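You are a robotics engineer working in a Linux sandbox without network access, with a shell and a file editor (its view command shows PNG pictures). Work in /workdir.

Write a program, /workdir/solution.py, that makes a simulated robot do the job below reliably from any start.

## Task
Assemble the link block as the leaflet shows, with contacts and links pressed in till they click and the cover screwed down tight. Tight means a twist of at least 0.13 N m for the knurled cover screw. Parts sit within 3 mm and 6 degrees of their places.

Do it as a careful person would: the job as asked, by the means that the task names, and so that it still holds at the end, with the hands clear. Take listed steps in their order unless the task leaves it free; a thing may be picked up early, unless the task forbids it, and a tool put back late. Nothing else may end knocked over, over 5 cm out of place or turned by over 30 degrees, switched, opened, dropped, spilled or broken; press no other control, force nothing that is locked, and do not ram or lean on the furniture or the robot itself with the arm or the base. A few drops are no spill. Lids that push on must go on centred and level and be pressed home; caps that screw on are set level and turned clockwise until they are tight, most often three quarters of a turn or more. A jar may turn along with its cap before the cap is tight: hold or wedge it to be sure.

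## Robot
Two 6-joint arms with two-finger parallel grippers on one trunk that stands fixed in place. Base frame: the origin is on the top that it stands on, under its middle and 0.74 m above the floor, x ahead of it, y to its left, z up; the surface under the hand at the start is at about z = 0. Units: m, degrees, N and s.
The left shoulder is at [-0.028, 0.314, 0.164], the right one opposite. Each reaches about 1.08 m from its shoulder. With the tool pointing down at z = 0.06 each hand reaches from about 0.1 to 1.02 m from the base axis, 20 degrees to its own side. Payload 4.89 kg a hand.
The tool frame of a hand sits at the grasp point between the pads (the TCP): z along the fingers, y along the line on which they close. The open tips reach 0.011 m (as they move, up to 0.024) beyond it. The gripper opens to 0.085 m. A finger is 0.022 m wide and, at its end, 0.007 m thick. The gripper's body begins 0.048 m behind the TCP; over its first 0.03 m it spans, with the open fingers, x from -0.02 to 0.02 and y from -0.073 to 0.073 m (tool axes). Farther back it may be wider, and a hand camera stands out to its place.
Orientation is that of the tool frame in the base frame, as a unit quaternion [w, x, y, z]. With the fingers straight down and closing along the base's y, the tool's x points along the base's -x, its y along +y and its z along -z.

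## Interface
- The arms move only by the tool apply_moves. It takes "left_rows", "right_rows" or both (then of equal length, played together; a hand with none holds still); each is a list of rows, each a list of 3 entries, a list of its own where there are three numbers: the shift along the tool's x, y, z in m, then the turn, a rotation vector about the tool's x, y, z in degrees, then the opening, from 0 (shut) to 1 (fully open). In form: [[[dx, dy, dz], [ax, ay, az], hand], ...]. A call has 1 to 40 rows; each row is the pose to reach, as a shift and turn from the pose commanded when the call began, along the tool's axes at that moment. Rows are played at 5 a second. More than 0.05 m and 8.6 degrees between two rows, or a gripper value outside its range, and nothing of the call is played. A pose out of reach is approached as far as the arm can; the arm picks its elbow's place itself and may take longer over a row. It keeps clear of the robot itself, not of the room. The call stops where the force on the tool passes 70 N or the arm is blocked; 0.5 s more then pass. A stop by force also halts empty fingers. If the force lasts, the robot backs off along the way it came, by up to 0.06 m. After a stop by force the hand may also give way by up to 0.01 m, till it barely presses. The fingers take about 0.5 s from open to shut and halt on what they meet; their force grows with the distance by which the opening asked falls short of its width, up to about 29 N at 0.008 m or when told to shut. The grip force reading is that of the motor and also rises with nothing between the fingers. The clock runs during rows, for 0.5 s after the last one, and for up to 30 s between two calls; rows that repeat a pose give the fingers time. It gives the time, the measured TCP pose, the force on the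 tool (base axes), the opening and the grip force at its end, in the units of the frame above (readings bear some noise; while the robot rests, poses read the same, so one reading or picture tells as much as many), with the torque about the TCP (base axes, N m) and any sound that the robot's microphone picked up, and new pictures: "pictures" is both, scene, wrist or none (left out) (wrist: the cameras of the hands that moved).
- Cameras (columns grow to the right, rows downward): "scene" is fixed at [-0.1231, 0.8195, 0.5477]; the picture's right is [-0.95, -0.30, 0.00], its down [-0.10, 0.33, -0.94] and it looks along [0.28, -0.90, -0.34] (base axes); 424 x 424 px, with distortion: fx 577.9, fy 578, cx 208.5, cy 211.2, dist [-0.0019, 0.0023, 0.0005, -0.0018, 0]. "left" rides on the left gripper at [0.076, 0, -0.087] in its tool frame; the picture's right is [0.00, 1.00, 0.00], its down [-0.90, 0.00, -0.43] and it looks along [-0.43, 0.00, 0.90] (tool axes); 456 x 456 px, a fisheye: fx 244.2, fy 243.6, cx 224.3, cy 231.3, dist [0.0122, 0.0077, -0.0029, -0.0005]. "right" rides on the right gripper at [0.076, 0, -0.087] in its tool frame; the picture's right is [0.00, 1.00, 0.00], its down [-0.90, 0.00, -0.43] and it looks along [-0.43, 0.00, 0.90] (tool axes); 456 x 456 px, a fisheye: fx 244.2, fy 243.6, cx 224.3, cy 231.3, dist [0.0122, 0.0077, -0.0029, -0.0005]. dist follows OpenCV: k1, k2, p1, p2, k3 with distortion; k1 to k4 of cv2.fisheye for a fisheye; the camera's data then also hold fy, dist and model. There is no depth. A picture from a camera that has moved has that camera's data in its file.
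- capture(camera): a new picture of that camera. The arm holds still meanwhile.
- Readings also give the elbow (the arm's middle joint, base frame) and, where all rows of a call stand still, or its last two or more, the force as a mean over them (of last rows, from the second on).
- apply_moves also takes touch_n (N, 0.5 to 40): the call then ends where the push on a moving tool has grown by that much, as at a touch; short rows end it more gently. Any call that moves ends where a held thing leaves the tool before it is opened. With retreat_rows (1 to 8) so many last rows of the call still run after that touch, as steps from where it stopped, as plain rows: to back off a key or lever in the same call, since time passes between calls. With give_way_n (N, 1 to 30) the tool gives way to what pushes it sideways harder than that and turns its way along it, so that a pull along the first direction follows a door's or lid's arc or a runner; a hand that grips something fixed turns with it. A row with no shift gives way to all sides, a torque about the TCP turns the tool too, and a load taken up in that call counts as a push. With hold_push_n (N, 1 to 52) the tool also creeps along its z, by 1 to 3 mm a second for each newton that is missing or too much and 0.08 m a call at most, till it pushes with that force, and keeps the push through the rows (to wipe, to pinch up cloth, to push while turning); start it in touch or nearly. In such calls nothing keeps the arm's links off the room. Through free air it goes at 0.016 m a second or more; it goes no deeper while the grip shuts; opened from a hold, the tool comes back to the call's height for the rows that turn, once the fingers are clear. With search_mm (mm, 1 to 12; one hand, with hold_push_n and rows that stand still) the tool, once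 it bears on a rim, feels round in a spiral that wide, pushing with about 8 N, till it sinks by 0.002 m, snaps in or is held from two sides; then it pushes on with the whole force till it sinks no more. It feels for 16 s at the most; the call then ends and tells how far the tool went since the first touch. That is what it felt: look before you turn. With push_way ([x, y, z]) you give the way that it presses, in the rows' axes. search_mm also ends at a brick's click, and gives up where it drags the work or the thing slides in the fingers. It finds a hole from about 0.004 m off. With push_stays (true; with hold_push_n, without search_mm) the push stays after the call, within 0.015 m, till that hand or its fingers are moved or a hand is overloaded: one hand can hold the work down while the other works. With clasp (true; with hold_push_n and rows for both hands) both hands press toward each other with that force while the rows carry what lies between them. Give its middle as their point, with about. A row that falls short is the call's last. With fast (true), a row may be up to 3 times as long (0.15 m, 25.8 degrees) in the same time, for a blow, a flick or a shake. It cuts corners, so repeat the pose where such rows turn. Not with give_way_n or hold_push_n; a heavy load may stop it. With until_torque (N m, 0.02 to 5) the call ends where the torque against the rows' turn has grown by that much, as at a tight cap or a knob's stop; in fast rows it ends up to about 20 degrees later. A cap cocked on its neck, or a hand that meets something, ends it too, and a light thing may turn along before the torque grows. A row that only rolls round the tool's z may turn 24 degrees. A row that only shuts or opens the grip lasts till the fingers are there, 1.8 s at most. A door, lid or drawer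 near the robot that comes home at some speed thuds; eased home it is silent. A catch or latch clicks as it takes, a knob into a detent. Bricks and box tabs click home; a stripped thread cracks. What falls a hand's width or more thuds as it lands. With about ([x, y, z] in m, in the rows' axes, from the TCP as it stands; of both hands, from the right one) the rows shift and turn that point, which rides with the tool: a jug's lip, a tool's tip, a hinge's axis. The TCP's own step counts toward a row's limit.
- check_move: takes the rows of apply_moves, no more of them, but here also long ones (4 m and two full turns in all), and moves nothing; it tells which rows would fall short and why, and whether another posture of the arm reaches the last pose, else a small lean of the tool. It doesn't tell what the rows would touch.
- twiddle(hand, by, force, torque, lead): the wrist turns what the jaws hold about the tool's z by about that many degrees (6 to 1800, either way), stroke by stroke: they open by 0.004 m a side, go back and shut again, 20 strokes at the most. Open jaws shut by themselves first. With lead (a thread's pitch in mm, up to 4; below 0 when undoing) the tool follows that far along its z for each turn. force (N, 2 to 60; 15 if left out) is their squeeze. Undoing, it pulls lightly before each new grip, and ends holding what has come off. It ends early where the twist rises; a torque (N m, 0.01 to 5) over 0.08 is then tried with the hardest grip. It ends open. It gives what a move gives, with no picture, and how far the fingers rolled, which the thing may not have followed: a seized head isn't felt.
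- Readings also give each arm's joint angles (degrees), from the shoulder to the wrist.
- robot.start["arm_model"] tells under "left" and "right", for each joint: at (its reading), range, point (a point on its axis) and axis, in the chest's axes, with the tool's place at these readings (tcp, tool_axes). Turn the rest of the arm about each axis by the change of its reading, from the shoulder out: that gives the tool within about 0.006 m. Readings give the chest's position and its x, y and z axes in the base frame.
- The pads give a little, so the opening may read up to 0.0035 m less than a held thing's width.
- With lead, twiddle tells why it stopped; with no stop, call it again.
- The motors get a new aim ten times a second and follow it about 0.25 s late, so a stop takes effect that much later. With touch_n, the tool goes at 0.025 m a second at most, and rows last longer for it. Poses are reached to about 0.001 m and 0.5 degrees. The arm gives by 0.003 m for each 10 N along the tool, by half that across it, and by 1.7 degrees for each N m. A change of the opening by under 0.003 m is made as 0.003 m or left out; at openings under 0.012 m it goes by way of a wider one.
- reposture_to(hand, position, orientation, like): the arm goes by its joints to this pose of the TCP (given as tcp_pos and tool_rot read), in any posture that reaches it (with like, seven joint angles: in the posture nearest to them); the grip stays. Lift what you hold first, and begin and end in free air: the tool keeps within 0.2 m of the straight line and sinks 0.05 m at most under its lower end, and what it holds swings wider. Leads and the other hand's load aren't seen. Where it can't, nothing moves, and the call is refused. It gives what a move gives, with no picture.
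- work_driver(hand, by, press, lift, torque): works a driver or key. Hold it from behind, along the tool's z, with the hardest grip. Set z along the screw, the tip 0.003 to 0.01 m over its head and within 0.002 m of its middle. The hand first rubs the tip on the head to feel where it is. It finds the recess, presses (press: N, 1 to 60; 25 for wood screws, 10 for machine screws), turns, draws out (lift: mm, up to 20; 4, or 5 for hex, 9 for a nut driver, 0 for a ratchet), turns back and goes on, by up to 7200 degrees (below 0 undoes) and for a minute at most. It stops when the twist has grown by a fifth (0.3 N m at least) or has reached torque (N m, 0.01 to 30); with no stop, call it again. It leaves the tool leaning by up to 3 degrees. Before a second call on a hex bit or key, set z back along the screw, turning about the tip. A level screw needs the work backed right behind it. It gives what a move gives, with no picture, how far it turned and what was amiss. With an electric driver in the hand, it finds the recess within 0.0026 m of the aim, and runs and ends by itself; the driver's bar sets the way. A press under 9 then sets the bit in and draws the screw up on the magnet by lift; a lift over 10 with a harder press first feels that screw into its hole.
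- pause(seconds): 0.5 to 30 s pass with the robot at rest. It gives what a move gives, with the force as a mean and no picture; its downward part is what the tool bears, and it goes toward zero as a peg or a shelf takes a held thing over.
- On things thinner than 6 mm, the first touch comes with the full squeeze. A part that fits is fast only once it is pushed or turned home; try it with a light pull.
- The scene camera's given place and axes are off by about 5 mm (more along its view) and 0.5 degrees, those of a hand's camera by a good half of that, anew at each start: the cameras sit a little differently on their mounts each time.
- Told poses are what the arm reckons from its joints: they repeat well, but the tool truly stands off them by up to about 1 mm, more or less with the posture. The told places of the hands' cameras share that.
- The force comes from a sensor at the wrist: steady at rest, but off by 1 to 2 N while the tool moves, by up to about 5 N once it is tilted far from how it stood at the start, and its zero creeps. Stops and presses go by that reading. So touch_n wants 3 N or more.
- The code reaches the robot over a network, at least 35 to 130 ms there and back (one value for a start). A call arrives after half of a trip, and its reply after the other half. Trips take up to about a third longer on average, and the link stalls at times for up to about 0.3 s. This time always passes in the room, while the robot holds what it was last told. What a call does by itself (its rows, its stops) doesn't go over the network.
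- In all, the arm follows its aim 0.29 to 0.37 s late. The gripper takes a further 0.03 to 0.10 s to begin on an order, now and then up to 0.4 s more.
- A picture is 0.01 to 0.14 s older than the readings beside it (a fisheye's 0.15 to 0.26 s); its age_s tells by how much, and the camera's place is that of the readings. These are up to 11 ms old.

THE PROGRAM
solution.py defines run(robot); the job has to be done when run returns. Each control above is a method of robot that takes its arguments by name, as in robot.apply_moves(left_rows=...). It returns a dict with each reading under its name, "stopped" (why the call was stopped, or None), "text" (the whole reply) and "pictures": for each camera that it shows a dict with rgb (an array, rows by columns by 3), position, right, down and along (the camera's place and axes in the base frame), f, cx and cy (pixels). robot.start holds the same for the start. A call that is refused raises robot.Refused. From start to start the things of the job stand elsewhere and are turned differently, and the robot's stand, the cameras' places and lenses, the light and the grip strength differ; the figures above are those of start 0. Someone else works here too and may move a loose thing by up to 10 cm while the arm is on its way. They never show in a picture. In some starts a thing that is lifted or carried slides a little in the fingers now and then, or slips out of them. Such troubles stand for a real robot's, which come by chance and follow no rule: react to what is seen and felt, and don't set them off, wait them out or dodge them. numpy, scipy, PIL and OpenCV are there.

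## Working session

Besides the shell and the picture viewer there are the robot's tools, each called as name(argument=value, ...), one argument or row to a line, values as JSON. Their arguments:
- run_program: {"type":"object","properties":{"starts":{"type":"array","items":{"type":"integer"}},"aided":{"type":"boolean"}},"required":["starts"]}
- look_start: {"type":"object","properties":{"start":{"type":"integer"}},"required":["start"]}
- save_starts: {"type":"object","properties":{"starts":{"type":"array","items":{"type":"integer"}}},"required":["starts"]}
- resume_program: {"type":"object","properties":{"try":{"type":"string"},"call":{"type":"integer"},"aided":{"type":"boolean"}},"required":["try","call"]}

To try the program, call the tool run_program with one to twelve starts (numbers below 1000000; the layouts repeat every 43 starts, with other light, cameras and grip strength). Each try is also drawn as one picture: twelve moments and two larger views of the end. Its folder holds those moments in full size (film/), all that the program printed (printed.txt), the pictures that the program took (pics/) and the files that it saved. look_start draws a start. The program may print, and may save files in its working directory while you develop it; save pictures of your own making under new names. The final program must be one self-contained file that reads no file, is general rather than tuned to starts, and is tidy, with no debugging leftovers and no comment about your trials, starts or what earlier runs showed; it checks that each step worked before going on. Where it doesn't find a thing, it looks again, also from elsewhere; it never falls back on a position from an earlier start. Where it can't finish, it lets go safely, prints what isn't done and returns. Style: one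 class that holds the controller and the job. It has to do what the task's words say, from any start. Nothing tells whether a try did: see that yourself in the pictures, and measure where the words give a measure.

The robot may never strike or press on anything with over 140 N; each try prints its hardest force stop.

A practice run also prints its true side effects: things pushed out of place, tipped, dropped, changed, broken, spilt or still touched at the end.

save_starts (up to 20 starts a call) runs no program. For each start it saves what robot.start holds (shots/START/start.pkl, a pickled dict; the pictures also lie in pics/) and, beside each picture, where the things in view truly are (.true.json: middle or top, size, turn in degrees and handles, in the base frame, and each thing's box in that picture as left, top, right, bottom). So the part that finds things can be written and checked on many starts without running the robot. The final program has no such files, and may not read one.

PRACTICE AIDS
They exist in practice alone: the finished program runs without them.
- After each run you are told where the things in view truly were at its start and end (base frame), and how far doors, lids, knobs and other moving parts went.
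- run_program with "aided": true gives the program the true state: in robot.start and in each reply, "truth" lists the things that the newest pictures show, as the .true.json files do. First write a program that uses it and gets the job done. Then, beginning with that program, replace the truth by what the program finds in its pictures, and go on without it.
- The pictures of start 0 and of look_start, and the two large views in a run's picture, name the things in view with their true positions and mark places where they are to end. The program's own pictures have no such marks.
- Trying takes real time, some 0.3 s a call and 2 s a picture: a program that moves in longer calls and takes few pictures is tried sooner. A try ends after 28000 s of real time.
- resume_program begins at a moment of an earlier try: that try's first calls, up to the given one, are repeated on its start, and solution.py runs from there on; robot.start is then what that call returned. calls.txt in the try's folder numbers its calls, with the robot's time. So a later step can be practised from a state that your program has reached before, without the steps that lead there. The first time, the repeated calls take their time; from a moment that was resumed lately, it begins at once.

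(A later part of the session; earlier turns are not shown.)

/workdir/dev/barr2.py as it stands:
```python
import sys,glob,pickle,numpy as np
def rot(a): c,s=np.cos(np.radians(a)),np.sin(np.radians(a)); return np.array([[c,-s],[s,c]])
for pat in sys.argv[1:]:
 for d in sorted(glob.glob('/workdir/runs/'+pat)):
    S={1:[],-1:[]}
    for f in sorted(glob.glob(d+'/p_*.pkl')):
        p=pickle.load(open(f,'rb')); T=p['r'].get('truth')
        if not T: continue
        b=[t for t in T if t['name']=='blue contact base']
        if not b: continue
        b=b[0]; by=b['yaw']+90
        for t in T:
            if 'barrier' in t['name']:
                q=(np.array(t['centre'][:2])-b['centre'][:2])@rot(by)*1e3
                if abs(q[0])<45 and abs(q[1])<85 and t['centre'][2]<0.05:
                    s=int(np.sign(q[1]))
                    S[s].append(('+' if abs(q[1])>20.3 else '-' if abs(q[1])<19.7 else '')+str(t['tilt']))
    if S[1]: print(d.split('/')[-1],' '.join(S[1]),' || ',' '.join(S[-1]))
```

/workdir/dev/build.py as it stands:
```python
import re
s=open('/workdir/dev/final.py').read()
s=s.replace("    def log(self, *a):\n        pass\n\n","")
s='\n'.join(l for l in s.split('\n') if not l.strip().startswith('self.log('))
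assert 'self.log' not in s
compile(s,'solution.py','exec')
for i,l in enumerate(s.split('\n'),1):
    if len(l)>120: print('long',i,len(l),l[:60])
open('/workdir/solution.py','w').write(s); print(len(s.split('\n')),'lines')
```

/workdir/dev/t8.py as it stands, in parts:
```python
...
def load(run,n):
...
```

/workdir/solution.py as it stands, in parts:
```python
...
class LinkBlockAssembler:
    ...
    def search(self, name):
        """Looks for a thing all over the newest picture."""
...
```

```bash
cd /workdir && python3 dev/sum.py '044_*' && python3 dev/barr2.py '044_*' && grep -n "press\b\|heard\|>> plan" runs/044_start61/log.txt | cut -c1-200 | sed -n 1,60p
```

```text
== 044_start39 | A link: slip. | The link block is assembled.
  parts 14 odd ['screw@[  0. -70.] z80 t0 y0 #505']
  press [-0.1, -0.6, -0.4, 0.1, 0.1, 0.1, 0.7, 0.8, 0.5, -0.0, -0.2, -0.1, -0.5]
  barr ['[3.5, None]', '[-1.7, None]', '[-1.5, None]', '[-0.9, None]', '[-1.7, None]', '[0.3, None]', '[0.7, 1.1]', '[0.5, 1.7]', '[0.5, 1.7]', '[0.5, 1.7]', '[0.7, 1.3]', '[0.3, -0.3]']
  search 8 pop 0 short ['#154'] minshare 0.3375 locate ['1.152', '1.0177', '1.2555', '0.7491']
== 044_start49 | The link block is assembled.
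  parts 14 odd ['screw@[ -0. -70.] z80 t0 y0 #335']
  press [0.7, 0.4, 0.6, 0.7, 0.2, 0.6, 1.1, 0.7, 1.1, 0.6, 0.6, 0.3, 0.4]
  barr ['[3.5, None]', '[1.3, None]', '[1.5, None]', '[0.1, None]', '[-0.1, 1.1]', '[0.1, -0.1]']
  search 5 pop 0 short [] minshare 0.4516 locate []
== 044_start56 | The link block is assembled.
  parts 14 odd ['screw@[  0. -69.] z80 t0 y0 #298']
  press [0.7, 0.8, 0.0, 0.9, 0.7, 0.2, 1.3, 1.8, 1.4, 0.7, 0.6, 0.5, 0.4]
  barr ['[-0.3, None]', '[-0.3, 0.5]']
  search 3 pop 0 short [] minshare 0.4375 locate []
== 044_start61 | A link: slip. | The link block is assembled.
  parts 14 odd ['screw@[  0. -70.] z80 t0 y0 #433']
  press [0.2, -0.4, -0.3, 0.3, 0.2, 0.5, 0.9, 0.4, 0.7, 0.4, 0.6, 0.3, -0.0]
  barr ['[0.1, None]', '[0.5, 3.5]', '[0.5, -0.3]']
  search 8 pop 0 short [] minshare 0.3326 locate ['0.6874', '1.2531', '0.5235']
== 044_start62 | The link block is assembled.
  parts 14 odd ['screw@[ -0. -70.] z80 t0 y0 #301']
  press [0.2, 0.1, 0.0, 0.4, 0.4, -0.2, 0.4, 0.4, 0.6, -0.0, 0.1, -0.0, 0.1]
  barr ['[-0.3, None]', '[0.5, -0.3]']
  search 9 pop 0 short [] minshare 0.2697 locate []
== 044_start63 | The link block is assembled.
  parts 14 odd ['screw@[ -0. -70.] z80 t0 y0 #307']
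  press [0.2, -0.1, 0.1, 0.4, 0.0, -0.0, 0.7, 0.6, 0.3, 0.6, 0.4, 0.3, 0.1]
  barr ['[0.1, None]', '[0.1, 3.5]', '[0.3, 0.1]']
  search 8 pop 0 short [] minshare 0.2926 locate []
044_start39 +4 -3 -3 -2 -3 -0 -0 -0 0 0 0 0 0 0 0 0 0 0 0 -0 0 0 0  ||  2 3 3 3 2 -0 -0 -0 -0 -0 -0 0 0 0 0
044_start49 +6 +2 +2 0 0 0 0 0 0 0 0 0 0 0 0 0 0  ||  2 0 0 0 0 0 0 0 0 0 0
044_start56 0 0 0 0 0 0 0 0 0 0 0 0 0  ||  0 0 0 0 0 0 0 0 0 0
044_start61 0 0 0 0 0 0 0 0 0 0 0 0 0 0  ||  +6 0 0 0 0 0 0 0 0 0 0
044_start62 0 0 0 0 0 0 0 0 0 +0 0 0 0  ||  0 0 0 0 0 0 -0 -0 -0 0
044_start63 0 0 0 0 0 0 0 0 0 0 0 0 0 0  ||  +5 0 0 0 0 0 0 0 0 0 0
53:#35 t70.2 move<rise<press [ 381.9 -174.2   66.7] F [ 0.2  0.  -0.4] o 0.0252 0.  
54:#36 t71.9 move<press<click_home [ 381.9 -174.1   66.6] F [ 0.2 -0.2 -0.4] o 0. 18.9  
55:#37 t75.8 feel<lower<press [ 382.6 -174.1   51.1] F [ 0.1 -0.1  1.6] o 0. 16.7 {'touch_n': 30} ['heard: snap', "stopped in row 16 (left hand): TOUCH"]
56:   >> press 0.0002 1.
57:#38 t77.1 move<press<click_home [ 382.5 -173.8   66.8] F [ 0.1  0.  -0.9] o 0. 18.2  
77:#53 t104.1 insert<install<bring_contact [ 383.6 -214.7   33.8] F [ 0.3 -0.4  1. ] o 0.0133 25.1 {'hold_push_n': 17, 'search_mm': 6, 'push_way': [-0.004151348238326583, -0.004331319982762707, 0.9999
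80:#55 t106.7 move<rise<press [ 383.6 -214.6   67.5] F [0.1 0.1 0. ] o 0.0252 0.2  
81:#56 t107.8 move<press<click_home [ 384.2 -214.    67.3] F [-0.2 -0.4 -0.5] o 0. 18.3  
82:#57 t111.8 feel<lower<press [ 384.2 -214.2   51.1] F [-5.2  6.8 27.4] o 0. 15.5 {'touch_n': 30} 
83:   >> press -0.0004 1.
84:#58 t113.0 move<press<click_home [ 384.4 -214.2   67.7] F [-0.2  0.3 -0.5] o 0. 18.1  
107:#75 t147.9 move<rise<press [ 385.2 -252.8   66.6] F [ 0.3 -0.4 -1. ] o 0.0252 0.  
108:#76 t149.0 move<press<click_home [ 386.4 -254.3   67.6] F [-0.1  0.2 -0.7] o 0. 17.6  
109:#77 t153.1 feel<lower<press [ 386.7 -253.9   51.1] F [ 0.  -0.1  1.6] o 0. 18. {'touch_n': 30} ['heard: snap', "stopped in row 17 (left hand): TOUCH"]
110:   >> press -0.0003 1.
111:#78 t154.4 move<press<click_home [ 386.9 -254.2   67.3] F [ 0.6  0.4 -0.4] o 0. 18.7  
131:#93 t181.1 insert<install<bring_contact [ 337.5 -177.6   33.7] F [ 0.1 -0.1 -0.6] o 0.0133 24.2 {'hold_push_n': 17, 'search_mm': 6, 'push_way': [0.0, 0.0, 1.0]} ['the left tool went since the firs
134:#95 t183.7 move<rise<press [ 337.5 -177.2   66.6] F [ 0.2  0.3 -0.8] o 0.0252 0.1  
135:#96 t184.8 move<press<click_home [ 338.6 -175.8   66.5] F [ 0.2  0.2 -0.5] o 0. 18.2  
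136:#97 t188.7 feel<lower<press [ 338.4 -175.4   51.1] F [0.4 0.1 1. ] o 0. 18.1 {'touch_n': 30} ["stopped in row 16 (left hand): TOUCH"]
137:   >> press 0.0003 1.
138:#98 t190.0 move<press<click_home [ 338.  -175.4   66.8] F [-0.2  0.1 -0.6] o 0. 18.  
158:#113 t216.6 insert<install<bring_contact [ 339.7 -216.8   33.7] F [-0.3 -0.8  1. ] o 0.0128 25.1 {'hold_push_n': 17, 'search_mm': 6, 'push_way': [0.002895189346982845, -0.0027592274163234297, 0.99
161:#115 t219.2 move<rise<press [ 339.7 -217.2   67.1] F [ 0.1  0.1 -0.6] o 0.0252 0.  
162:#116 t220.3 move<press<click_home [ 340.6 -216.5   67.1] F [ 0.   0.5 -0.5] o 0. 17.9  
163:#117 t224.3 feel<lower<press [ 340.8 -216.5   51.2] F [0.2 0.3 1.6] o 0. 17.9 {'touch_n': 30} ["stopped in row 17 (left hand): TOUCH"]
164:   >> press 0.0002 1.
165:#118 t225.7 move<press<click_home [ 340.7 -216.5   66.6] F [ 0.1  0.1 -0.9] o 0. 17.8  
187:#134 t254.6 move<rise<press [ 342.4 -255.5   66.8] F [ 0.3  0.1 -0.6] o 0.0252 0.  
188:#135 t255.7 move<press<click_home [ 342.6 -257.    67. ] F [0.1 1.2 0.1] o 0. 18.7  
189:#136 t259.8 feel<lower<press [ 342.4 -257.    51.3] F [ 0.2 -0.1  1.3] o 0. 17.7 {'touch_n': 30} ['heard: snap', "stopped in row 17 (left hand): TOUCH"]
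190:   >> press 0.0005 1.
191:#137 t261.1 move<press<click_home [ 342.2 -257.2   66.3] F [ 0.5 -0.1 -0.3] o 0. 17.6  
271:   >> plan [  0.2358  -0.4877   0.014  -79.8506  15.    ] 0.064 -22. 0.6022 [ 0.2806 -0.0333  0.0131 -0.0355 14.9527] 0.
302:   >> plan [   0.2712   -0.0377    0.0247 -158.2972  -50.    ] 0.024 0. 0.6927 [  0.2473  -0.4508   0.0244 -87.5149  39.7871] 1.
354:#278 t457.1 move<rise<press [ 359.8 -175.    80.8] F [ 0.6  0.2 -1. ] o 0.036 0.  
355:#279 t458.6 move<press<click_home [ 360.  -175.    80.8] F [0.  1.  0.3] o 0. 19.4  
356:#280 t462.6 feel<lower<press [ 360.3 -175.1   65.4] F [-0.4  0.1  1.8] o 0. 19.9 {'touch_n': 30} ['heard: snap', "stopped in row 17 (left hand): TOUCH"]
357:   >> press 0.0009 1.
358:#281 t463.9 move<press<click_home [ 360.3 -174.9   80.1] F [ 0.4  0.5 -0.4] o 0. 19.7  
378:#297 t491.3 move<rise<press [ 362.7 -215.    81.1] F [ 0.2  0.3 -1.2] o 0.036 0.  
379:#298 t492.8 move<press<click_home [ 362.7 -214.9   80.8] F [0.2 0.2 0.4] o 0. 19.5  
380:#299 t496.9 feel<lower<press [ 362.7 -214.9   65.1] F [ 0.3 -0.2  1.4] o 0. 14.7 {'touch_n': 30} ['heard: snap', "stopped in row 17 (left hand): TOUCH"]
381:   >> press 0.0004 1.
382:#300 t498.2 move<press<click_home [ 362.7 -214.7   80.4] F [ 0.1  0.  -0.5] o 0. 19.7  
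402:#316 t523.9 move<rise<press [ 364.3 -255.1   80.6] F [ 0.3  0.6 -1.7] o 0.036 0.1  
403:#317 t525.4 move<press<click_home [ 364.9 -255.4   80.2] F [0.2 0.3 0. ] o 0. 19.9  
404:#318 t529.3 feel<lower<press [ 365.  -255.6   65.3] F [-0.2  0.2  1.3] o 0. 14.7 {'touch_n': 30} ['heard: snap', "stopped in row 16 (left hand): TOUCH"]
405:   >> press 0.0007 1.
406:#319 t530.6 move<press<click_home [ 364.9 -255.5   80.1] F [ 0.1  0.2 -0.4] o 0. 19.9  
487:#381 t646.2 move<press<cover_lies_flat [ 360.6 -165.6   88.3] F [ 0.2  0.3 -0.2] o 0. 20.4  
488:#382 t648.8 feel<lower<press [ 360.4 -165.5   72.9] F [0.6 0.2 0.4] o 0. 20.1 {'touch_n': 5} ["stopped in row 10 (left hand): TOUCH"]
489:   >> press 0.0004 0.
490:#383 t650.1 move<press<cover_lies_flat [ 360.6 -165.6   88.9] F [ 0.5 -0.3 -0.2] o 0. 19.9  
493:#386 t653.9 move<press<cover_lies_flat [ 365.7 -265.4   88.7] F [0.4 0.5 0.2] o 0. 20.5  
494:#387 t656.8 feel<lower<press [ 365.4 -265.6   73.1] F [0.2 0.1 0.5] o 0. 20.3 {'touch_n': 5} ["stopped in row 11 (left hand): TOUCH"]
495:   >> press 0.0006 0.
496:#388 t658.1 move<press<cover_lies_flat [ 365.1 -265.    88.3] F [-0.2  0.3 -0.7] o 0. 20.  
527:#414 t841.8 move<press<secure_screw [ 360.1 -145.7  101.8] F [-0.8  0.6  0.1] o 0. 20.2  
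528:#415 t844.5 feel<lower<press [ 360.1 -145.9   86.1] F [0.  0.7 0.9] o 0. 20. {'touch_n': 5} ["stopped in row 10 (left hand): TOUCH"]
```

look_start(
  start=61,
)

```text
time_s: 0.0
left_tcp_pos: [0.471, -0.0583, 0.2741]
left_tool_rot: [0.0, 0.0, 1.0, 0.0]
left_force: [0.0, 0.0, 0.0]
left_ft_torque: [0.0, 0.0, 0.0]
left_opening: 0.0852
left_finger_force: 0.1
left_joint angles: [37.1, 17.5, 0.0, 80.3, 97.8, 90.0, 37.1]
left_elbow: [0.1581, 0.3371, 0.569]
right_tcp_pos: [0.2756, -0.3868, 0.325]
right_tool_rot: [0.0, 0.0, 1.0, 0.0]
right_force: [0.0, 0.0, 0.0]
right_ft_torque: [0.0, 0.0, 0.0]
right_opening: 0.0852
right_finger_force: 0.1
right_joint angles: [-29.2, -45.9, 0.0, 120.0, 74.1, 90.0, -29.2]
right_elbow: [-0.203, -0.2651, 0.4599]
chest position: [0.0001, 0.0001, 0.1639]
chest axes: [[1.0, 0.0004, 0.0], [-0.0004, 1.0, 0.0], [0.0, 0.0, 1.0]]
pictures: runs/045_start61/pics/000_scene.png, runs/045_start61/pics/000_right.png, runs/045_start61/pics/000_left.png
```

View /workdir/runs/045_start61/pics/000_scene.png

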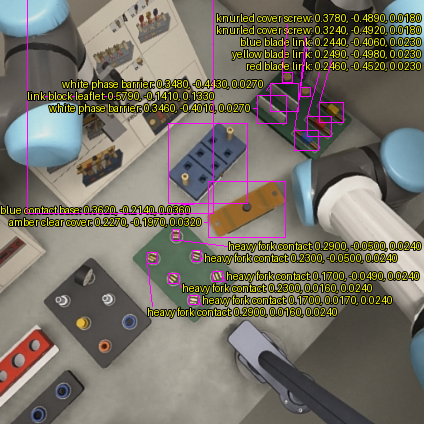

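View /workdir/runs/044_start61/film.png

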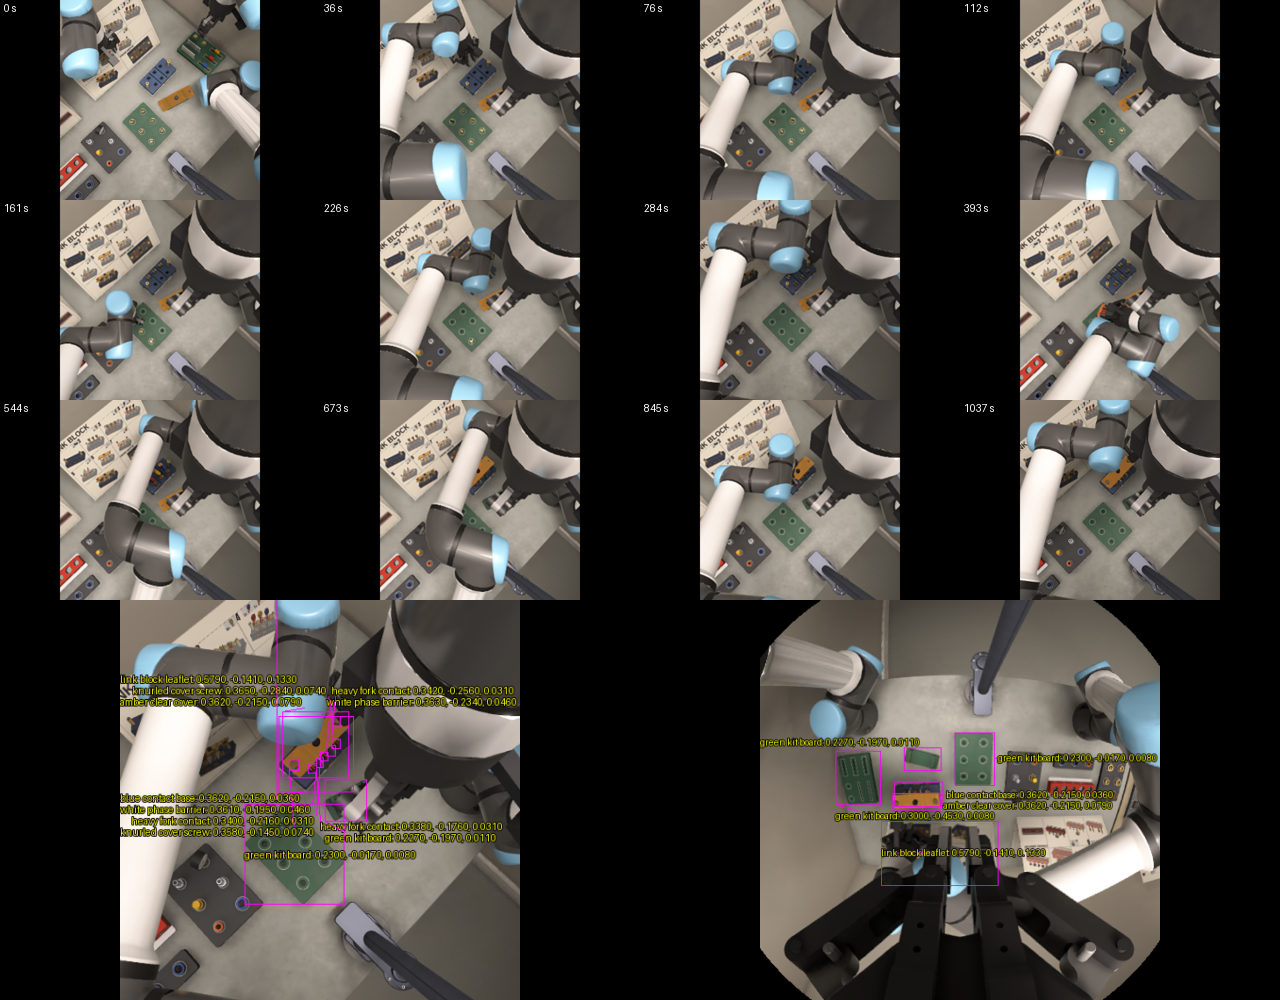

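```bash
cd /workdir && ls shots | tr '\n' ' '; ls v | head -30; ls shots/1 shots/1/pics 2>/dev/null; ls runs/001*/pics | head -30
```

```text
0 1 10 11 12 13 14 15 16 17 18 19 2 20 21 22 23 24 25 26 27 28 29 3 30 31 32 33 34 35 36 37 38 39 4 5 6 7 8 9 a.png
b.png
shots/1:
pics
start.pkl

shots/1/pics:
000_left.json
000_left.png
000_left.true.json
000_right.json
000_right.png
000_right.true.json
000_scene.json
000_scene.png
000_scene.true.jsonls: cannot access 'runs/001*/pics': No such file or directory
```

```bash
cd /workdir && cat > dev/leaf.py <<'EOF'
import pickle,json,numpy as np,cv2,glob
from PIL import Image
def proj(p,P):
    A=np.stack([p['right'],p['down'],p['along']],1); q=(P-np.array(p['position']))@A
    x,y,z=np.moveaxis(q,-1,0)
    if p.get('model','').startswith('fish'):
        r=np.hypot(x,y)+1e-9; a=np.arctan2(r,z); s=a*np.polyval([*p['dist'][3::-1],1],a**2)/r
    else: s=1/z
    return np.stack([p['cx']+p['f']*x*s,p['cy']+p['fy']*y*s],-1)
tiles=[]
for s in range(40):
    st=pickle.load(open(f'shots/{s}/start.pkl','rb')); p=st['pictures']['scene']
    T=[t for c in ('scene','left','right') for t in (lambda j:j if isinstance(j,list) else j.get('things',j))(json.load(open(f'shots/{s}/pics/000_{c}.true.json'))) if isinstance(t,dict) and 'leaflet' in t.get('name','')]
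    if not T: continue
    t=T[0]
    if s==0: print(t)
    c=np.array(t['centre']); a=np.radians(t['yaw']+90); f=np.array([np.cos(a),np.sin(a),0]); l=np.array([-np.sin(a),np.cos(a),0])
    up=f*np.cos(np.radians(55))+np.array([0,0,np.sin(np.radians(55))])
    u,v=np.meshgrid(np.linspace(0.24,-0.24,320),np.linspace(0.17,-0.17,226))
    px=proj(p,c+u[...,None]*l+v[...,None]*up).astype(np.float32)
    im=cv2.remap(p['rgb'],px[...,0],px[...,1],cv2.INTER_CUBIC); cv2.putText(im,str(s),(3,16),0,0.6,(255,0,0),2); tiles.append(im)
print(len(tiles))
tiles=tiles[:36]
while len(tiles)%6: tiles.append(tiles[0]*0)
Image.fromarray(np.vstack([np.hstack(tiles[i:i+6]) for i in range(0,len(tiles),6)])).save('v/a.png')
EOF
python3 dev/leaf.py
```

```text
{'name': 'link block leaflet', 'centre': [0.543, -0.283, 0.133], 'size': [0.42, 0.193, 0.265], 'yaw': -94.0, 'tilt': 0, 'foot_top_z': [0.0, 0.265], 'box': [-11, 118, 158, 293]}
19
```

View /workdir/v/a.png

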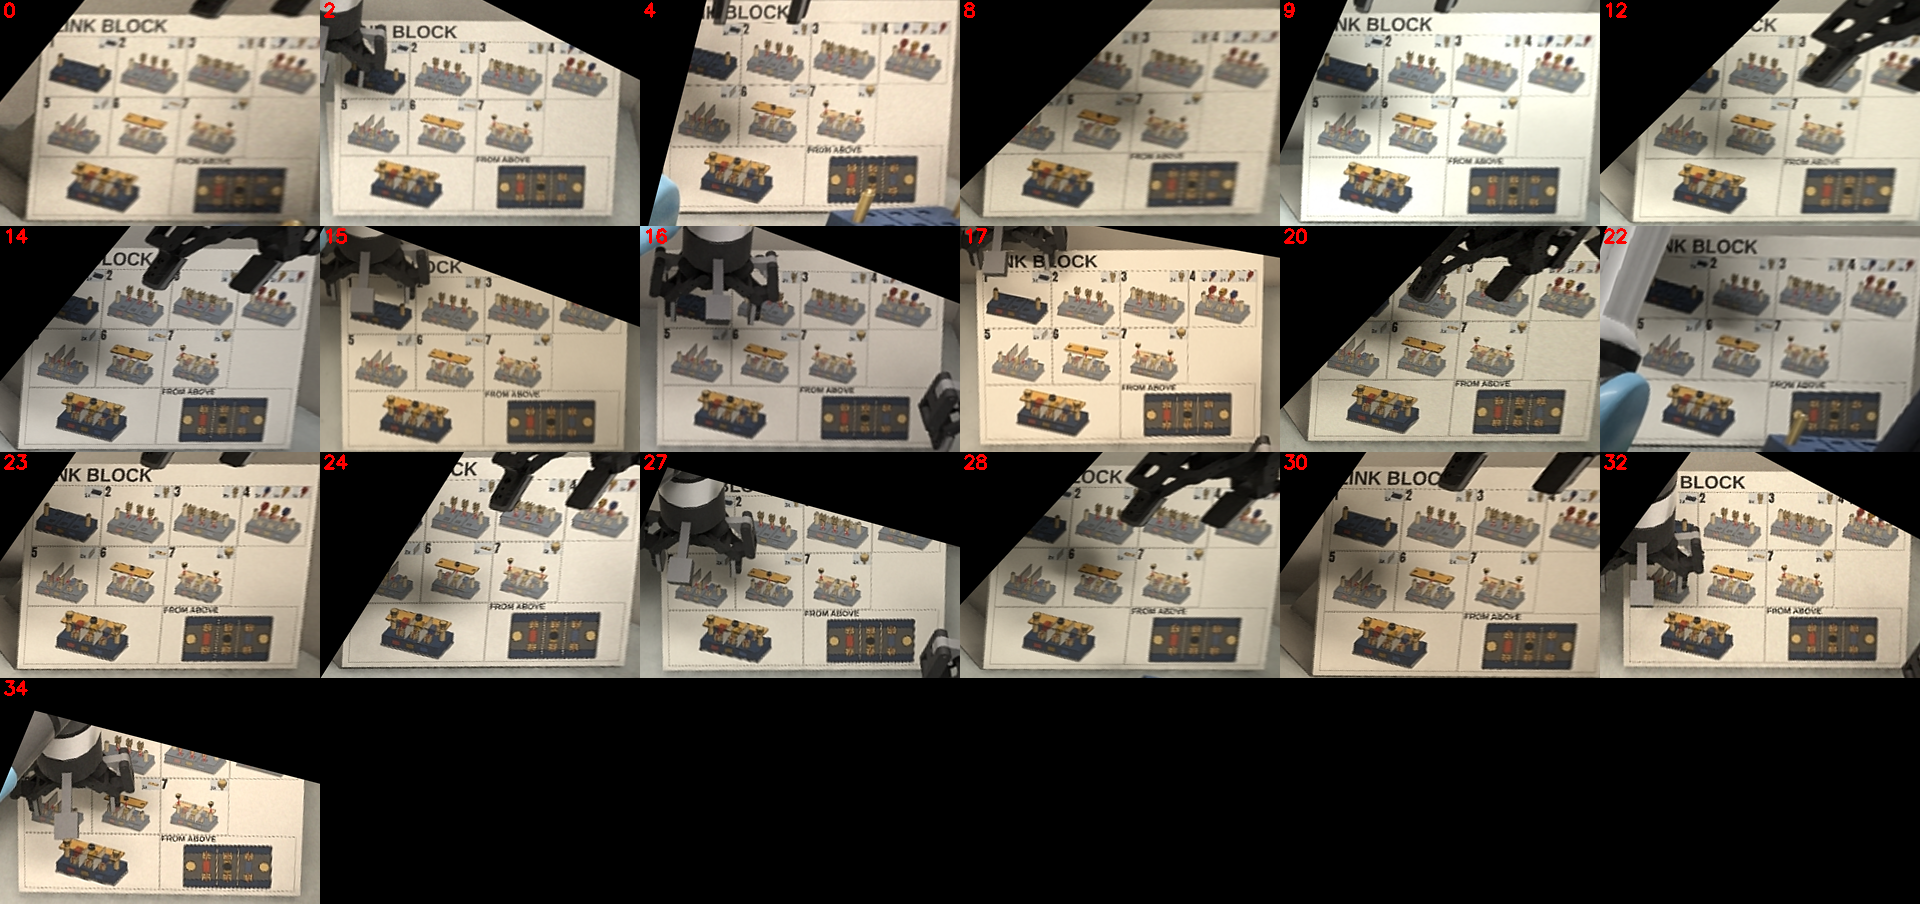

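```bash
cd /workdir && python3 dev/build.py && python3 - <<'EOF'
import ast,re
s=open('/workdir/solution.py').read(); t=ast.parse(s)
# unused names: module constants, methods, locals
names=[n.id for n in ast.walk(t) if isinstance(n,ast.Name) and isinstance(n.ctx,ast.Load)]
attrs=[n.attr for n in ast.walk(t) if isinstance(n,ast.Attribute) and isinstance(n.ctx,ast.Load)]
for n in t.body:
    if isinstance(n,ast.Assign):
        for x in ast.walk(n.targets[0]):
            if isinstance(x,ast.Name) and x.id not in names: print('unused const',x.id)
    if isinstance(n,(ast.Import,ast.ImportFrom)):
        for a in n.names:
            if (a.asname or a.name) not in names: print('unused import',a.name)
    if isinstance(n,ast.ClassDef):
        for f in n.body:
            if isinstance(f,ast.FunctionDef):
                if f.name not in attrs and f.name!='__init__': print('unused method',f.name)
                st={x.id for x in ast.walk(f) if isinstance(x,ast.Name) and isinstance(x.ctx,ast.Store)}|{a.arg for a in f.args.args}
                ld={x.id for x in ast.walk(f) if isinstance(x,ast.Name) and isinstance(x.ctx,ast.Load)}
                if st-ld-{'_','self'}: print('unused local',f.name,st-ld-{'_','self'})
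print([l for l in s.split('\n') if re.search(r'truth|pickle|open\(|log\(self|debug|start \d|trial',l)])
print(len(re.findall('print\\(',s)),'prints')
EOF
```

```text
1195 lines
[]
5 prints
```

run_program(
  starts=[64,65,66,67,68,69,70,71],
)

```text
start 64: the program ran to its end; ended at 885 s after 335 calls; force stops 0; side effects: none; picture: runs/046_start64/film.png
truly, at the start (base frame, m): blue contact base middle [0.323, -0.224, 0.036], turned -90.0 degrees; white phase barrier middle [0.319, -0.398, 0.027], turned -103.0 degrees; white phase barrier middle [0.31, -0.439, 0.027], turned -103.0 degrees; amber clear cover middle [0.183, -0.228, 0.032], turned -103.0 degrees; heavy fork contact middle [0.168, -0.005, 0.024], turned -59.0 degrees; heavy fork contact middle [0.161, -0.07, 0.024], turned -117.0 degrees; heavy fork contact middle [0.228, -0.011, 0.024], turned -86.0 degrees; heavy fork contact middle [0.221, -0.077, 0.024], turned -68.0 degrees; heavy fork contact middle [0.287, -0.017, 0.024], turned -74.0 degrees; heavy fork contact middle [0.281, -0.083, 0.024], turned -54.0 degrees; red blade link middle [0.209, -0.42, 0.023], turned -103.0 degrees; yellow blade link middle [0.199, -0.465, 0.023], turned -103.0 degrees; blue blade link middle [0.22, -0.375, 0.023], turned -103.0 degrees; knurled cover screw middle [0.274, -0.48, 0.018], turned 27.0 degrees; knurled cover screw middle [0.327, -0.492, 0.018], turned 48.0 degrees; black pressure gauge middle [0.354, 0.137, 0.041], turned -68.0 degrees
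truly, at the end (base frame, m): blue contact base middle [0.322, -0.224, 0.036], turned -90.0 degrees; white phase barrier middle [0.322, -0.204, 0.046], turned -91.0 degrees; white phase barrier middle [0.322, -0.244, 0.046], turned -90.0 degrees; amber clear cover middle [0.322, -0.224, 0.079], turned -90.0 degrees; heavy fork contact middle [0.3, -0.264, 0.031], turned -90.0 degrees; heavy fork contact middle [0.3, -0.224, 0.031], turned -91.0 degrees; heavy fork contact middle [0.3, -0.184, 0.031], turned -90.0 degrees; heavy fork contact middle [0.344, -0.184, 0.031], turned -90.0 degrees; red blade link middle [0.322, -0.184, 0.05], turned -90.0 degrees; yellow blade link middle [0.322, -0.224, 0.05], turned -90.0 degrees; blue blade link middle [0.322, -0.264, 0.05], turned -90.0 degrees; knurled cover screw middle [0.322, -0.154, 0.074], turned 6.0 degrees; knurled cover screw middle [0.322, -0.294, 0.074], turned 31.0 degrees; link block leaflet middle [0.542, -0.299, 0.133], turned -90.0 degrees; green kit board middle [0.183, -0.228, 0.011], turned -103.0 degrees; green kit board middle [0.224, -0.044, 0.008], turned -96.0 degrees
The link block is assembled.

start 65: the program ran to its end; ended at 847 s after 308 calls; force stops 0; side effects: none; picture: runs/046_start65/film.png
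truly, at the start (base frame, m): blue contact base middle [0.382, -0.249, 0.036], turned -97.0 degrees; white phase barrier middle [0.385, -0.378, 0.027], turned -90.0 degrees; white phase barrier middle [0.385, -0.42, 0.027], turned -90.0 degrees; amber clear cover middle [0.18, -0.249, 0.032], turned -73.0 degrees; heavy fork contact middle [0.177, 0.015, 0.024], turned -77.0 degrees; heavy fork contact middle [0.15, -0.045, 0.024], turned -135.0 degrees; heavy fork contact middle [0.232, -0.009, 0.024], turned -103.0 degrees; heavy fork contact middle [0.205, -0.07, 0.024], turned -86.0 degrees; heavy fork contact middle [0.287, -0.033, 0.024], turned -92.0 degrees; heavy fork contact middle [0.26, -0.094, 0.024], turned -72.0 degrees; red blade link middle [0.283, -0.425, 0.023], turned -90.0 degrees; yellow blade link middle [0.283, -0.471, 0.023], turned -90.0 degrees; blue blade link middle [0.283, -0.379, 0.023], turned -90.0 degrees; knurled cover screw middle [0.359, -0.468, 0.018], turned 40.0 degrees; knurled cover screw middle [0.413, -0.468, 0.018], turned 61.0 degrees; link block leaflet middle [0.564, -0.19, 0.133], turned -86.0 degrees
truly, at the end (base frame, m): blue contact base middle [0.382, -0.248, 0.036], turned -96.0 degrees; white phase barrier middle [0.384, -0.227, 0.046], turned -96.0 degrees; white phase barrier middle [0.38, -0.267, 0.046], turned -96.0 degrees; amber clear cover middle [0.382, -0.247, 0.079], turned -96.0 degrees; heavy fork contact middle [0.356, -0.285, 0.031], turned -96.0 degrees; heavy fork contact middle [0.36, -0.245, 0.031], turned -96.0 degrees; heavy fork contact middle [0.364, -0.206, 0.031], turned -96.0 degrees; red blade link middle [0.386, -0.208, 0.05], turned -96.0 degrees; yellow blade link middle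 [0.382, -0.248, 0.05], turned -96.0 degrees; blue blade link middle [0.378, -0.287, 0.05], turned -96.0 degrees; knurled cover screw middle [0.389, -0.178, 0.074], turned 17.0 degrees; knurled cover screw middle [0.375, -0.317, 0.074], turned 39.0 degrees; link block leaflet middle [0.564, -0.19, 0.133], turned -86.0 degrees; green kit board middle [0.18, -0.249, 0.011], turned -73.0 degrees; green kit board middle [0.219, -0.039, 0.008], turned -114.0 degrees; green kit board middle [0.337, -0.424, 0.008], turned -90.0 degrees
The link block is assembled.

start 66: the program ran to its end; ended at 964 s after 334 calls; force stops 0; side effects: none; picture: runs/046_start66/film.png
truly, at the start (base frame, m): blue contact base middle [0.335, -0.242, 0.036], turned -90.0 degrees; white phase barrier middle [0.334, -0.395, 0.027], turned -86.0 degrees; white phase barrier middle [0.337, -0.437, 0.027], turned -86.0 degrees; amber clear cover middle [0.208, -0.249, 0.032], turned -67.0 degrees; heavy fork contact middle [0.179, -0.019, 0.024], turned -28.0 degrees; heavy fork contact middle [0.207, -0.079, 0.024], turned -86.0 degrees; heavy fork contact middle [0.233, 0.007, 0.024], turned -55.0 degrees; heavy fork contact middle [0.261, -0.053, 0.024], turned -37.0 degrees; heavy fork contact middle [0.287, 0.032, 0.024], turned -43.0 degrees; heavy fork contact middle [0.315, -0.028, 0.024], turned -23.0 degrees; red blade link middle [0.235, -0.448, 0.023], turned -86.0 degrees; yellow blade link middle [0.239, -0.494, 0.023], turned -86.0 degrees; blue blade link middle [0.232, -0.402, 0.023], turned -86.0 degrees; knurled cover screw middle [0.314, -0.486, 0.018], turned 44.0 degrees; knurled cover screw middle [0.368, -0.483, 0.018], turned 65.0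 degrees; link block leaflet middle [0.573, -0.268, 0.133], turned -95.0 degrees
truly, at the end (base frame, m): blue contact base middle [0.33, -0.237, 0.036], turned -89.0 degrees; white phase barrier middle [0.329, -0.217, 0.046], turned -89.0 degrees; white phase barrier middle [0.33, -0.257, 0.046], turned -89.0 degrees; amber clear cover middle [0.33, -0.237, 0.079], turned -89.0 degrees; heavy fork contact middle [0.309, -0.277, 0.031], turned -88.0 degrees; heavy fork contact middle [0.308, -0.237, 0.031], turned -89.0 degrees; heavy fork contact middle [0.307, -0.197, 0.031], turned -89.0 degrees; red blade link middle [0.329, -0.197, 0.05], turned -89.0 degrees; yellow blade link middle [0.33, -0.237, 0.05], turned -89.0 degrees; blue blade link middle [0.331, -0.277, 0.05], turned -89.0 degrees; knurled cover screw middle [0.328, -0.167, 0.074], turned 26.0 degrees; knurled cover screw middle [0.331, -0.307, 0.074], turned 17.0 degrees; link block leaflet middle [0.573, -0.268, 0.133], turned -95.0 degrees; green kit board middle [0.208, -0.249, 0.011], turned -67.0 degrees; green kit board middle [0.245, -0.025, 0.008], turned -65.0 degrees; green kit board middle [0.285, -0.445, 0.008], turned -86.0 degrees
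The link block is assembled.

start 67: the program ran to its end; ended at 858 s after 312 calls; force stops 0; side effects: none; picture: runs/046_start67/film.png
truly, at the start (base frame, m): blue contact base middle [0.372, -0.224, 0.036], turned -90.0 degrees; white phase barrier middle [0.39, -0.405, 0.027], turned -88.0 degrees; white phase barrier middle [0.391, -0.447, 0.027], turned -88.0 degrees; amber clear cover middle [0.249, -0.246, 0.032], turned -82.0 degrees; heavy fork contact middle [0.263, 0.033, 0.024], turned -51.0 degrees; heavy fork contact middle [0.266, -0.033, 0.024], turned -109.0 degrees; heavy fork contact middle [0.323, 0.035, 0.024], turned -77.0 degrees; heavy fork contact middle [0.326, -0.031, 0.024], turned -60.0 degrees; heavy fork contact middle [0.383, 0.038, 0.024], turned -66.0 degrees; heavy fork contact middle [0.385, -0.028, 0.024], turned -46.0 degrees; red blade link middle [0.289, -0.454, 0.023], turned -88.0 degrees; yellow blade link middle [0.291, -0.5, 0.023], turned -88.0 degrees; blue blade link middle [0.288, -0.408, 0.023], turned -88.0 degrees; knurled cover screw middle [0.366, -0.496, 0.018], turned 42.0 degrees; knurled cover screw middle [0.42, -0.494, 0.018], turned 62.0 degrees; link block leaflet middle [0.598, -0.16, 0.133], turned -95.0 degrees
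truly, at the end (base frame, m): blue contact base middle [0.371, -0.223, 0.036], turned -91.0 degrees; white phase barrier middle [0.371, -0.203, 0.046], turned -91.0 degrees; white phase barrier middle [0.371, -0.243, 0.046], turned -91.0 degrees; amber clear cover middle [0.371, -0.223, 0.079], turned -91.0 degrees; heavy fork contact middle [0.348, -0.263, 0.031], turned -91.0 degrees; heavy fork contact middle [0.349, -0.223, 0.031], turned -90.0 degrees; heavy fork contact middle [0.349, -0.183, 0.031], turned -91.0 degrees; heavy fork contact middle [0.393, -0.183, 0.031], turned -91.0 degrees; red blade link middle [0.371, -0.183, 0.05], turned -90.0 degrees; yellow blade link middle [0.371, -0.223, 0.05], turned -91.0 degrees; blue blade link middle [0.37, -0.263, 0.05], turned -91.0 degrees; knurled cover screw middle [0.372, -0.153, 0.074], turned 27.0 degrees; knurled cover screw middle [0.37, -0.293, 0.074], turned 44.0 degrees; green kit board middle [0.249, -0.246, 0.011], turned -82.0 degrees; link block leaflet middle [0.598, -0.16, 0.133], turned -95.0 degrees; green kit board middle [0.322, 0.002, 0.008], turned -88.0 degrees
The link block is assembled.

start 68: the program ran to its end; ended at 927 s after 356 calls; force stops 0; side effects: none; picture: runs/046_start68/film.png
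truly, at the start (base frame, m): blue contact base middle [0.33, -0.241, 0.036], turned -86.0 degrees; white phase barrier middle [0.296, -0.383, 0.027], turned -82.0 degrees; white phase barrier middle [0.302, -0.425, 0.027], turned -82.0 degrees; amber clear cover middle [0.226, -0.235, 0.032], turned -90.0 degrees; heavy fork contact middle [0.211, -0.02, 0.024], turned -59.0 degrees; heavy fork contact middle [0.205, -0.086, 0.024], turned -117.0 degrees; heavy fork contact middle [0.271, -0.027, 0.024], turned -86.0 degrees; heavy fork contact middle [0.264, -0.092, 0.024], turned -68.0 degrees; heavy fork contact middle [0.331, -0.033, 0.024], turned -74.0 degrees; heavy fork contact middle [0.324, -0.099, 0.024], turned -54.0 degrees; red blade link middle [0.202, -0.443, 0.023], turned -82.0 degrees; yellow blade link middle [0.209, -0.489, 0.023], turned -82.0 degrees; blue blade link middle [0.195, -0.398, 0.023], turned -82.0 degrees; knurled cover screw middle [0.283, -0.476, 0.018], turned 48.0 degrees; knurled cover screw middle [0.337, -0.468, 0.018], turned 69.0 degrees; green kit board middle [0.255, -0.436, 0.008], turned -82.0 degrees
truly, at the end (base frame, m): blue contact base middle [0.329, -0.239, 0.036], turned -85.0 degrees; white phase barrier middle [0.328, -0.22, 0.046], turned -85.0 degrees; white phase barrier middle [0.331, -0.26, 0.046], turned -85.0 degrees; amber clear cover middle [0.329, -0.239, 0.079], turned -85.0 degrees; heavy fork contact middle [0.311, -0.281, 0.031], turned -85.0 degrees; heavy fork contact middle [0.308, -0.241, 0.031], turned -84.0 degrees; heavy fork contact middle [0.304, -0.201, 0.031], turned -86.0 degrees; red blade link middle [0.326, -0.2, 0.05], turned -85.0 degrees; yellow blade link middle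 [0.329, -0.239, 0.05], turned -85.0 degrees; blue blade link middle [0.333, -0.279, 0.05], turned -85.0 degrees; knurled cover screw middle [0.324, -0.17, 0.074], turned -19.0 degrees; knurled cover screw middle [0.335, -0.309, 0.074], turned 51.0 degrees; link block leaflet middle [0.53, -0.282, 0.133], turned -80.0 degrees; green kit board middle [0.226, -0.235, 0.011], turned -90.0 degrees; green kit board middle [0.267, -0.059, 0.008], turned -96.0 degrees; green kit board middle [0.279, -0.435, 0.008], turned -82.0 degrees
A contact needs another go: it slipped out of the fingers.
A contact needs another go: it slipped out of the fingers.
The link block is assembled.

start 69: the program ran to its end; ended at 941 s after 352 calls; force stops 0; side effects: none; picture: runs/046_start69/film.png
truly, at the start (base frame, m): blue contact base middle [0.34, -0.248, 0.036], turned -95.0 degrees; white phase barrier middle [0.292, -0.382, 0.027], turned -89.0 degrees; white phase barrier middle [0.292, -0.424, 0.027], turned -89.0 degrees; amber clear cover middle [0.226, -0.247, 0.032], turned -86.0 degrees; heavy fork contact middle [0.126, -0.031, 0.024], turned -46.0 degrees; heavy fork contact middle [0.134, -0.096, 0.024], turned -104.0 degrees; heavy fork contact middle [0.185, -0.023, 0.024], turned -72.0 degrees; heavy fork contact middle [0.194, -0.089, 0.024], turned -55.0 degrees; heavy fork contact middle [0.245, -0.015, 0.024], turned -61.0 degrees; heavy fork contact middle [0.253, -0.081, 0.024], turned -41.0 degrees; red blade link middle [0.19, -0.429, 0.023], turned -89.0 degrees; yellow blade link middle [0.191, -0.475, 0.023], turned -89.0 degrees; blue blade link middle [0.19, -0.383, 0.023], turned -89.0 degrees; knurled cover screw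 middle [0.267, -0.472, 0.018], turned 41.0 degrees; knurled cover screw middle [0.321, -0.471, 0.018], turned 61.0 degrees; green kit board middle [0.244, -0.428, 0.008], turned -89.0 degrees
truly, at the end (base frame, m): blue contact base middle [0.341, -0.241, 0.036], turned -97.0 degrees; white phase barrier middle [0.343, -0.221, 0.046], turned -97.0 degrees; white phase barrier middle [0.338, -0.261, 0.046], turned -97.0 degrees; amber clear cover middle [0.341, -0.241, 0.079], turned -97.0 degrees; heavy fork contact middle [0.314, -0.278, 0.031], turned -97.0 degrees; heavy fork contact middle [0.319, -0.238, 0.031], turned -97.0 degrees; heavy fork contact middle [0.324, -0.199, 0.031], turned -97.0 degrees; red blade link middle [0.346, -0.202, 0.05], turned -97.0 degrees; yellow blade link middle [0.341, -0.241, 0.05], turned -97.0 degrees; blue blade link middle [0.336, -0.281, 0.05], turned -97.0 degrees; knurled cover screw middle [0.349, -0.172, 0.074], turned 14.0 degrees; knurled cover screw middle [0.332, -0.311, 0.074], turned 36.0 degrees; green kit board middle [0.226, -0.247, 0.011], turned -86.0 degrees; link block leaflet middle [0.603, -0.267, 0.133], turned -88.0 degrees; green kit board middle [0.191, -0.055, 0.008], turned -82.0 degrees; green kit board middle [0.276, -0.428, 0.008], turned -90.0 degrees
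The link block is assembled.

start 70: the program ran to its end; ended at 920 s after 337 calls; force stops 0; side effects: none; picture: runs/046_start70/film.png
truly, at the start (base frame, m): blue contact base middle [0.345, -0.225, 0.036], turned -70.0 degrees; white phase barrier middle [0.309, -0.368, 0.027], turned -80.0 degrees; white phase barrier middle [0.316, -0.409, 0.027], turned -80.0 degrees; amber clear cover middle [0.219, -0.221, 0.032], turned -96.0 degrees; heavy fork contact middle [0.236, 0.008, 0.024], turned -48.0 degrees; heavy fork contact middle [0.242, -0.058, 0.024], turned -106.0 degrees; heavy fork contact middle [0.296, 0.013, 0.024], turned -75.0 degrees; heavy fork contact middle [0.302, -0.053, 0.024], turned -57.0 degrees; heavy fork contact middle [0.356, 0.018, 0.024], turned -63.0 degrees; heavy fork contact middle [0.362, -0.048, 0.024], turned -43.0 degrees; red blade link middle [0.217, -0.432, 0.023], turned -80.0 degrees; yellow blade link middle [0.225, -0.477, 0.023], turned -80.0 degrees; blue blade link middle [0.208, -0.386, 0.023], turned -80.0 degrees; knurled cover screw middle [0.3, -0.461, 0.018], turned 50.0 degrees; knurled cover screw middle [0.353, -0.451, 0.018], turned 71.0 degrees; link block leaflet middle [0.584, -0.16, 0.133], turned -84.0 degrees
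truly, at the end (base frame, m): blue contact base middle [0.344, -0.223, 0.036], turned -71.0 degrees; white phase barrier middle [0.338, -0.204, 0.046], turned -71.0 degrees; white phase barrier middle [0.351, -0.242, 0.046], turned -71.0 degrees; amber clear cover middle [0.344, -0.223, 0.079], turned -71.0 degrees; heavy fork contact middle [0.336, -0.268, 0.031], turned -71.0 degrees; heavy fork contact middle [0.323, -0.23, 0.031], turned -71.0 degrees; heavy fork contact middle [0.31, -0.193, 0.031], turned -71.0 degrees; heavy fork contact middle [0.352, -0.178, 0.031], turned -71.0 degrees; red blade link middle [0.331, -0.185, 0.05], turned -71.0 degrees; yellow blade link middle [0.344, -0.223, 0.05], turned -71.0 degrees; blue blade link middle [0.357, -0.261, 0.05], turned -71.0 degrees; knurled cover screw middle [0.321, -0.157, 0.074], turned 30.0 degrees; knurled cover screw middle [0.367, -0.289, 0.074], turned 66.0 degrees; link block leaflet middle [0.584, -0.16, 0.133], turned -84.0 degrees; green kit board middle [0.219, -0.221, 0.011], turned -96.0 degrees; green kit board middle [0.301, -0.019, 0.008], turned -85.0 degrees
The link block is assembled.

start 71: the program ran to its end; ended at 1031 s after 375 calls; force stops 0; side effects: none; picture: runs/046_start71/film.png
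truly, at the start (base frame, m): blue contact base middle [0.367, -0.219, 0.036], turned -108.0 degrees; white phase barrier middle [0.306, -0.397, 0.027], turned -101.0 degrees; white phase barrier middle [0.298, -0.438, 0.027], turned -101.0 degrees; amber clear cover middle [0.181, -0.241, 0.032], turned -76.0 degrees; heavy fork contact middle [0.223, 0.038, 0.024], turned -54.0 degrees; heavy fork contact middle [0.222, -0.028, 0.024], turned -112.0 degrees; heavy fork contact middle [0.283, 0.037, 0.024], turned -80.0 degrees; heavy fork contact middle [0.282, -0.029, 0.024], turned -63.0 degrees; heavy fork contact middle [0.343, 0.036, 0.024], turned -69.0 degrees; heavy fork contact middle [0.342, -0.03, 0.024], turned -49.0 degrees; red blade link middle [0.197, -0.422, 0.023], turned -101.0 degrees; yellow blade link middle [0.188, -0.467, 0.023], turned -101.0 degrees; blue blade link middle [0.206, -0.376, 0.023], turned -101.0 degrees; knurled cover screw middle [0.263, -0.48, 0.018], turned 28.0 degrees; knurled cover screw middle [0.316, -0.49, 0.018], turned 49.0 degrees; green kit board middle [0.25, -0.432, 0.008], turned -101.0 degrees
truly, at the end (base frame, m): blue contact base middle [0.364, -0.215, 0.036], turned -106.0 degrees; white phase barrier middle [0.37, -0.196, 0.046], turned -106.0 degrees; white phase barrier middle [0.359, -0.234, 0.046], turned -106.0 degrees; amber clear cover middle [0.364, -0.215, 0.079], turned -106.0 degrees; heavy fork contact middle [0.332, -0.247, 0.031], turned -106.0 degrees; heavy fork contact middle [0.343, -0.209, 0.031], turned -106.0 degrees; heavy fork contact middle [0.355, -0.171, 0.031], turned -107.0 degrees; red blade link middle [0.376, -0.177, 0.05], turned -106.0 degrees; yellow blade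 link middle [0.364, -0.215, 0.05], turned -106.0 degrees; blue blade link middle [0.353, -0.254, 0.05], turned -106.0 degrees; knurled cover screw middle [0.384, -0.148, 0.074], turned -49.0 degrees; knurled cover screw middle [0.345, -0.282, 0.074], turned -18.0 degrees; link block leaflet middle [0.562, -0.174, 0.133], turned -88.0 degrees; green kit board middle [0.181, -0.241, 0.011], turned -76.0 degrees; green kit board middle [0.282, 0.004, 0.008], turned -91.0 degrees; green kit board middle [0.276, -0.432, 0.008], turned -101.0 degrees
The link block is assembled.
```

```bash
cd /workdir && cp solution.py dev/solution_tidy_v1.py && cat dev/final.py dev/tail.py > solution.py && cat > dev/moved.py <<'EOF'
import sys,glob,pickle,numpy as np
for pat in sys.argv[1:]:
 for d in sorted(glob.glob('/workdir/runs/'+pat)):
    first={}; out=set()
    for f in sorted(glob.glob(d+'/p_*.pkl')):
        T=pickle.load(open(f,'rb'))['r'].get('truth') or []
        for t in T:
            if t['name'] in('blue contact base','link block leaflet') or 'board' in t['name']:
                k=(t['name'],tuple(np.round(sorted(t['size']),2))); c=np.array(t['centre'])
                if k in first and np.linalg.norm(c-first[k])>0.012: out.add((t['name'],int(np.linalg.norm(c-first[k])*1e3),f[-7:-4]))
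                first[k]=c
    if out: print(d.split('/')[-1],sorted(out)[:4])
EOF
python3 dev/moved.py '03*' '04*'
```

```text
030_start2 [('green kit board', 13, '280')]
034_start25 [('green kit board', 25, '175')]
034_start26 [('green kit board', 35, '218')]
039_start28 [('green kit board', 30, '152')]
039_start31 [('green kit board', 24, '172')]
039_start32 [('green kit board', 24, '144')]
041_start36 [('green kit board', 14, '186')]
041_start37 [('green kit board', 34, '241')]
041_start39 [('green kit board', 30, '219')]
041_start48 [('green kit board', 19, '171')]
042_start49 [('green kit board', 14, '144')]
042_start51 [('green kit board', 13, '213')]
042_start57 [('green kit board', 19, '146')]
044_start39 [('green kit board', 29, '155')]
044_start49 [('green kit board', 14, '144')]
```

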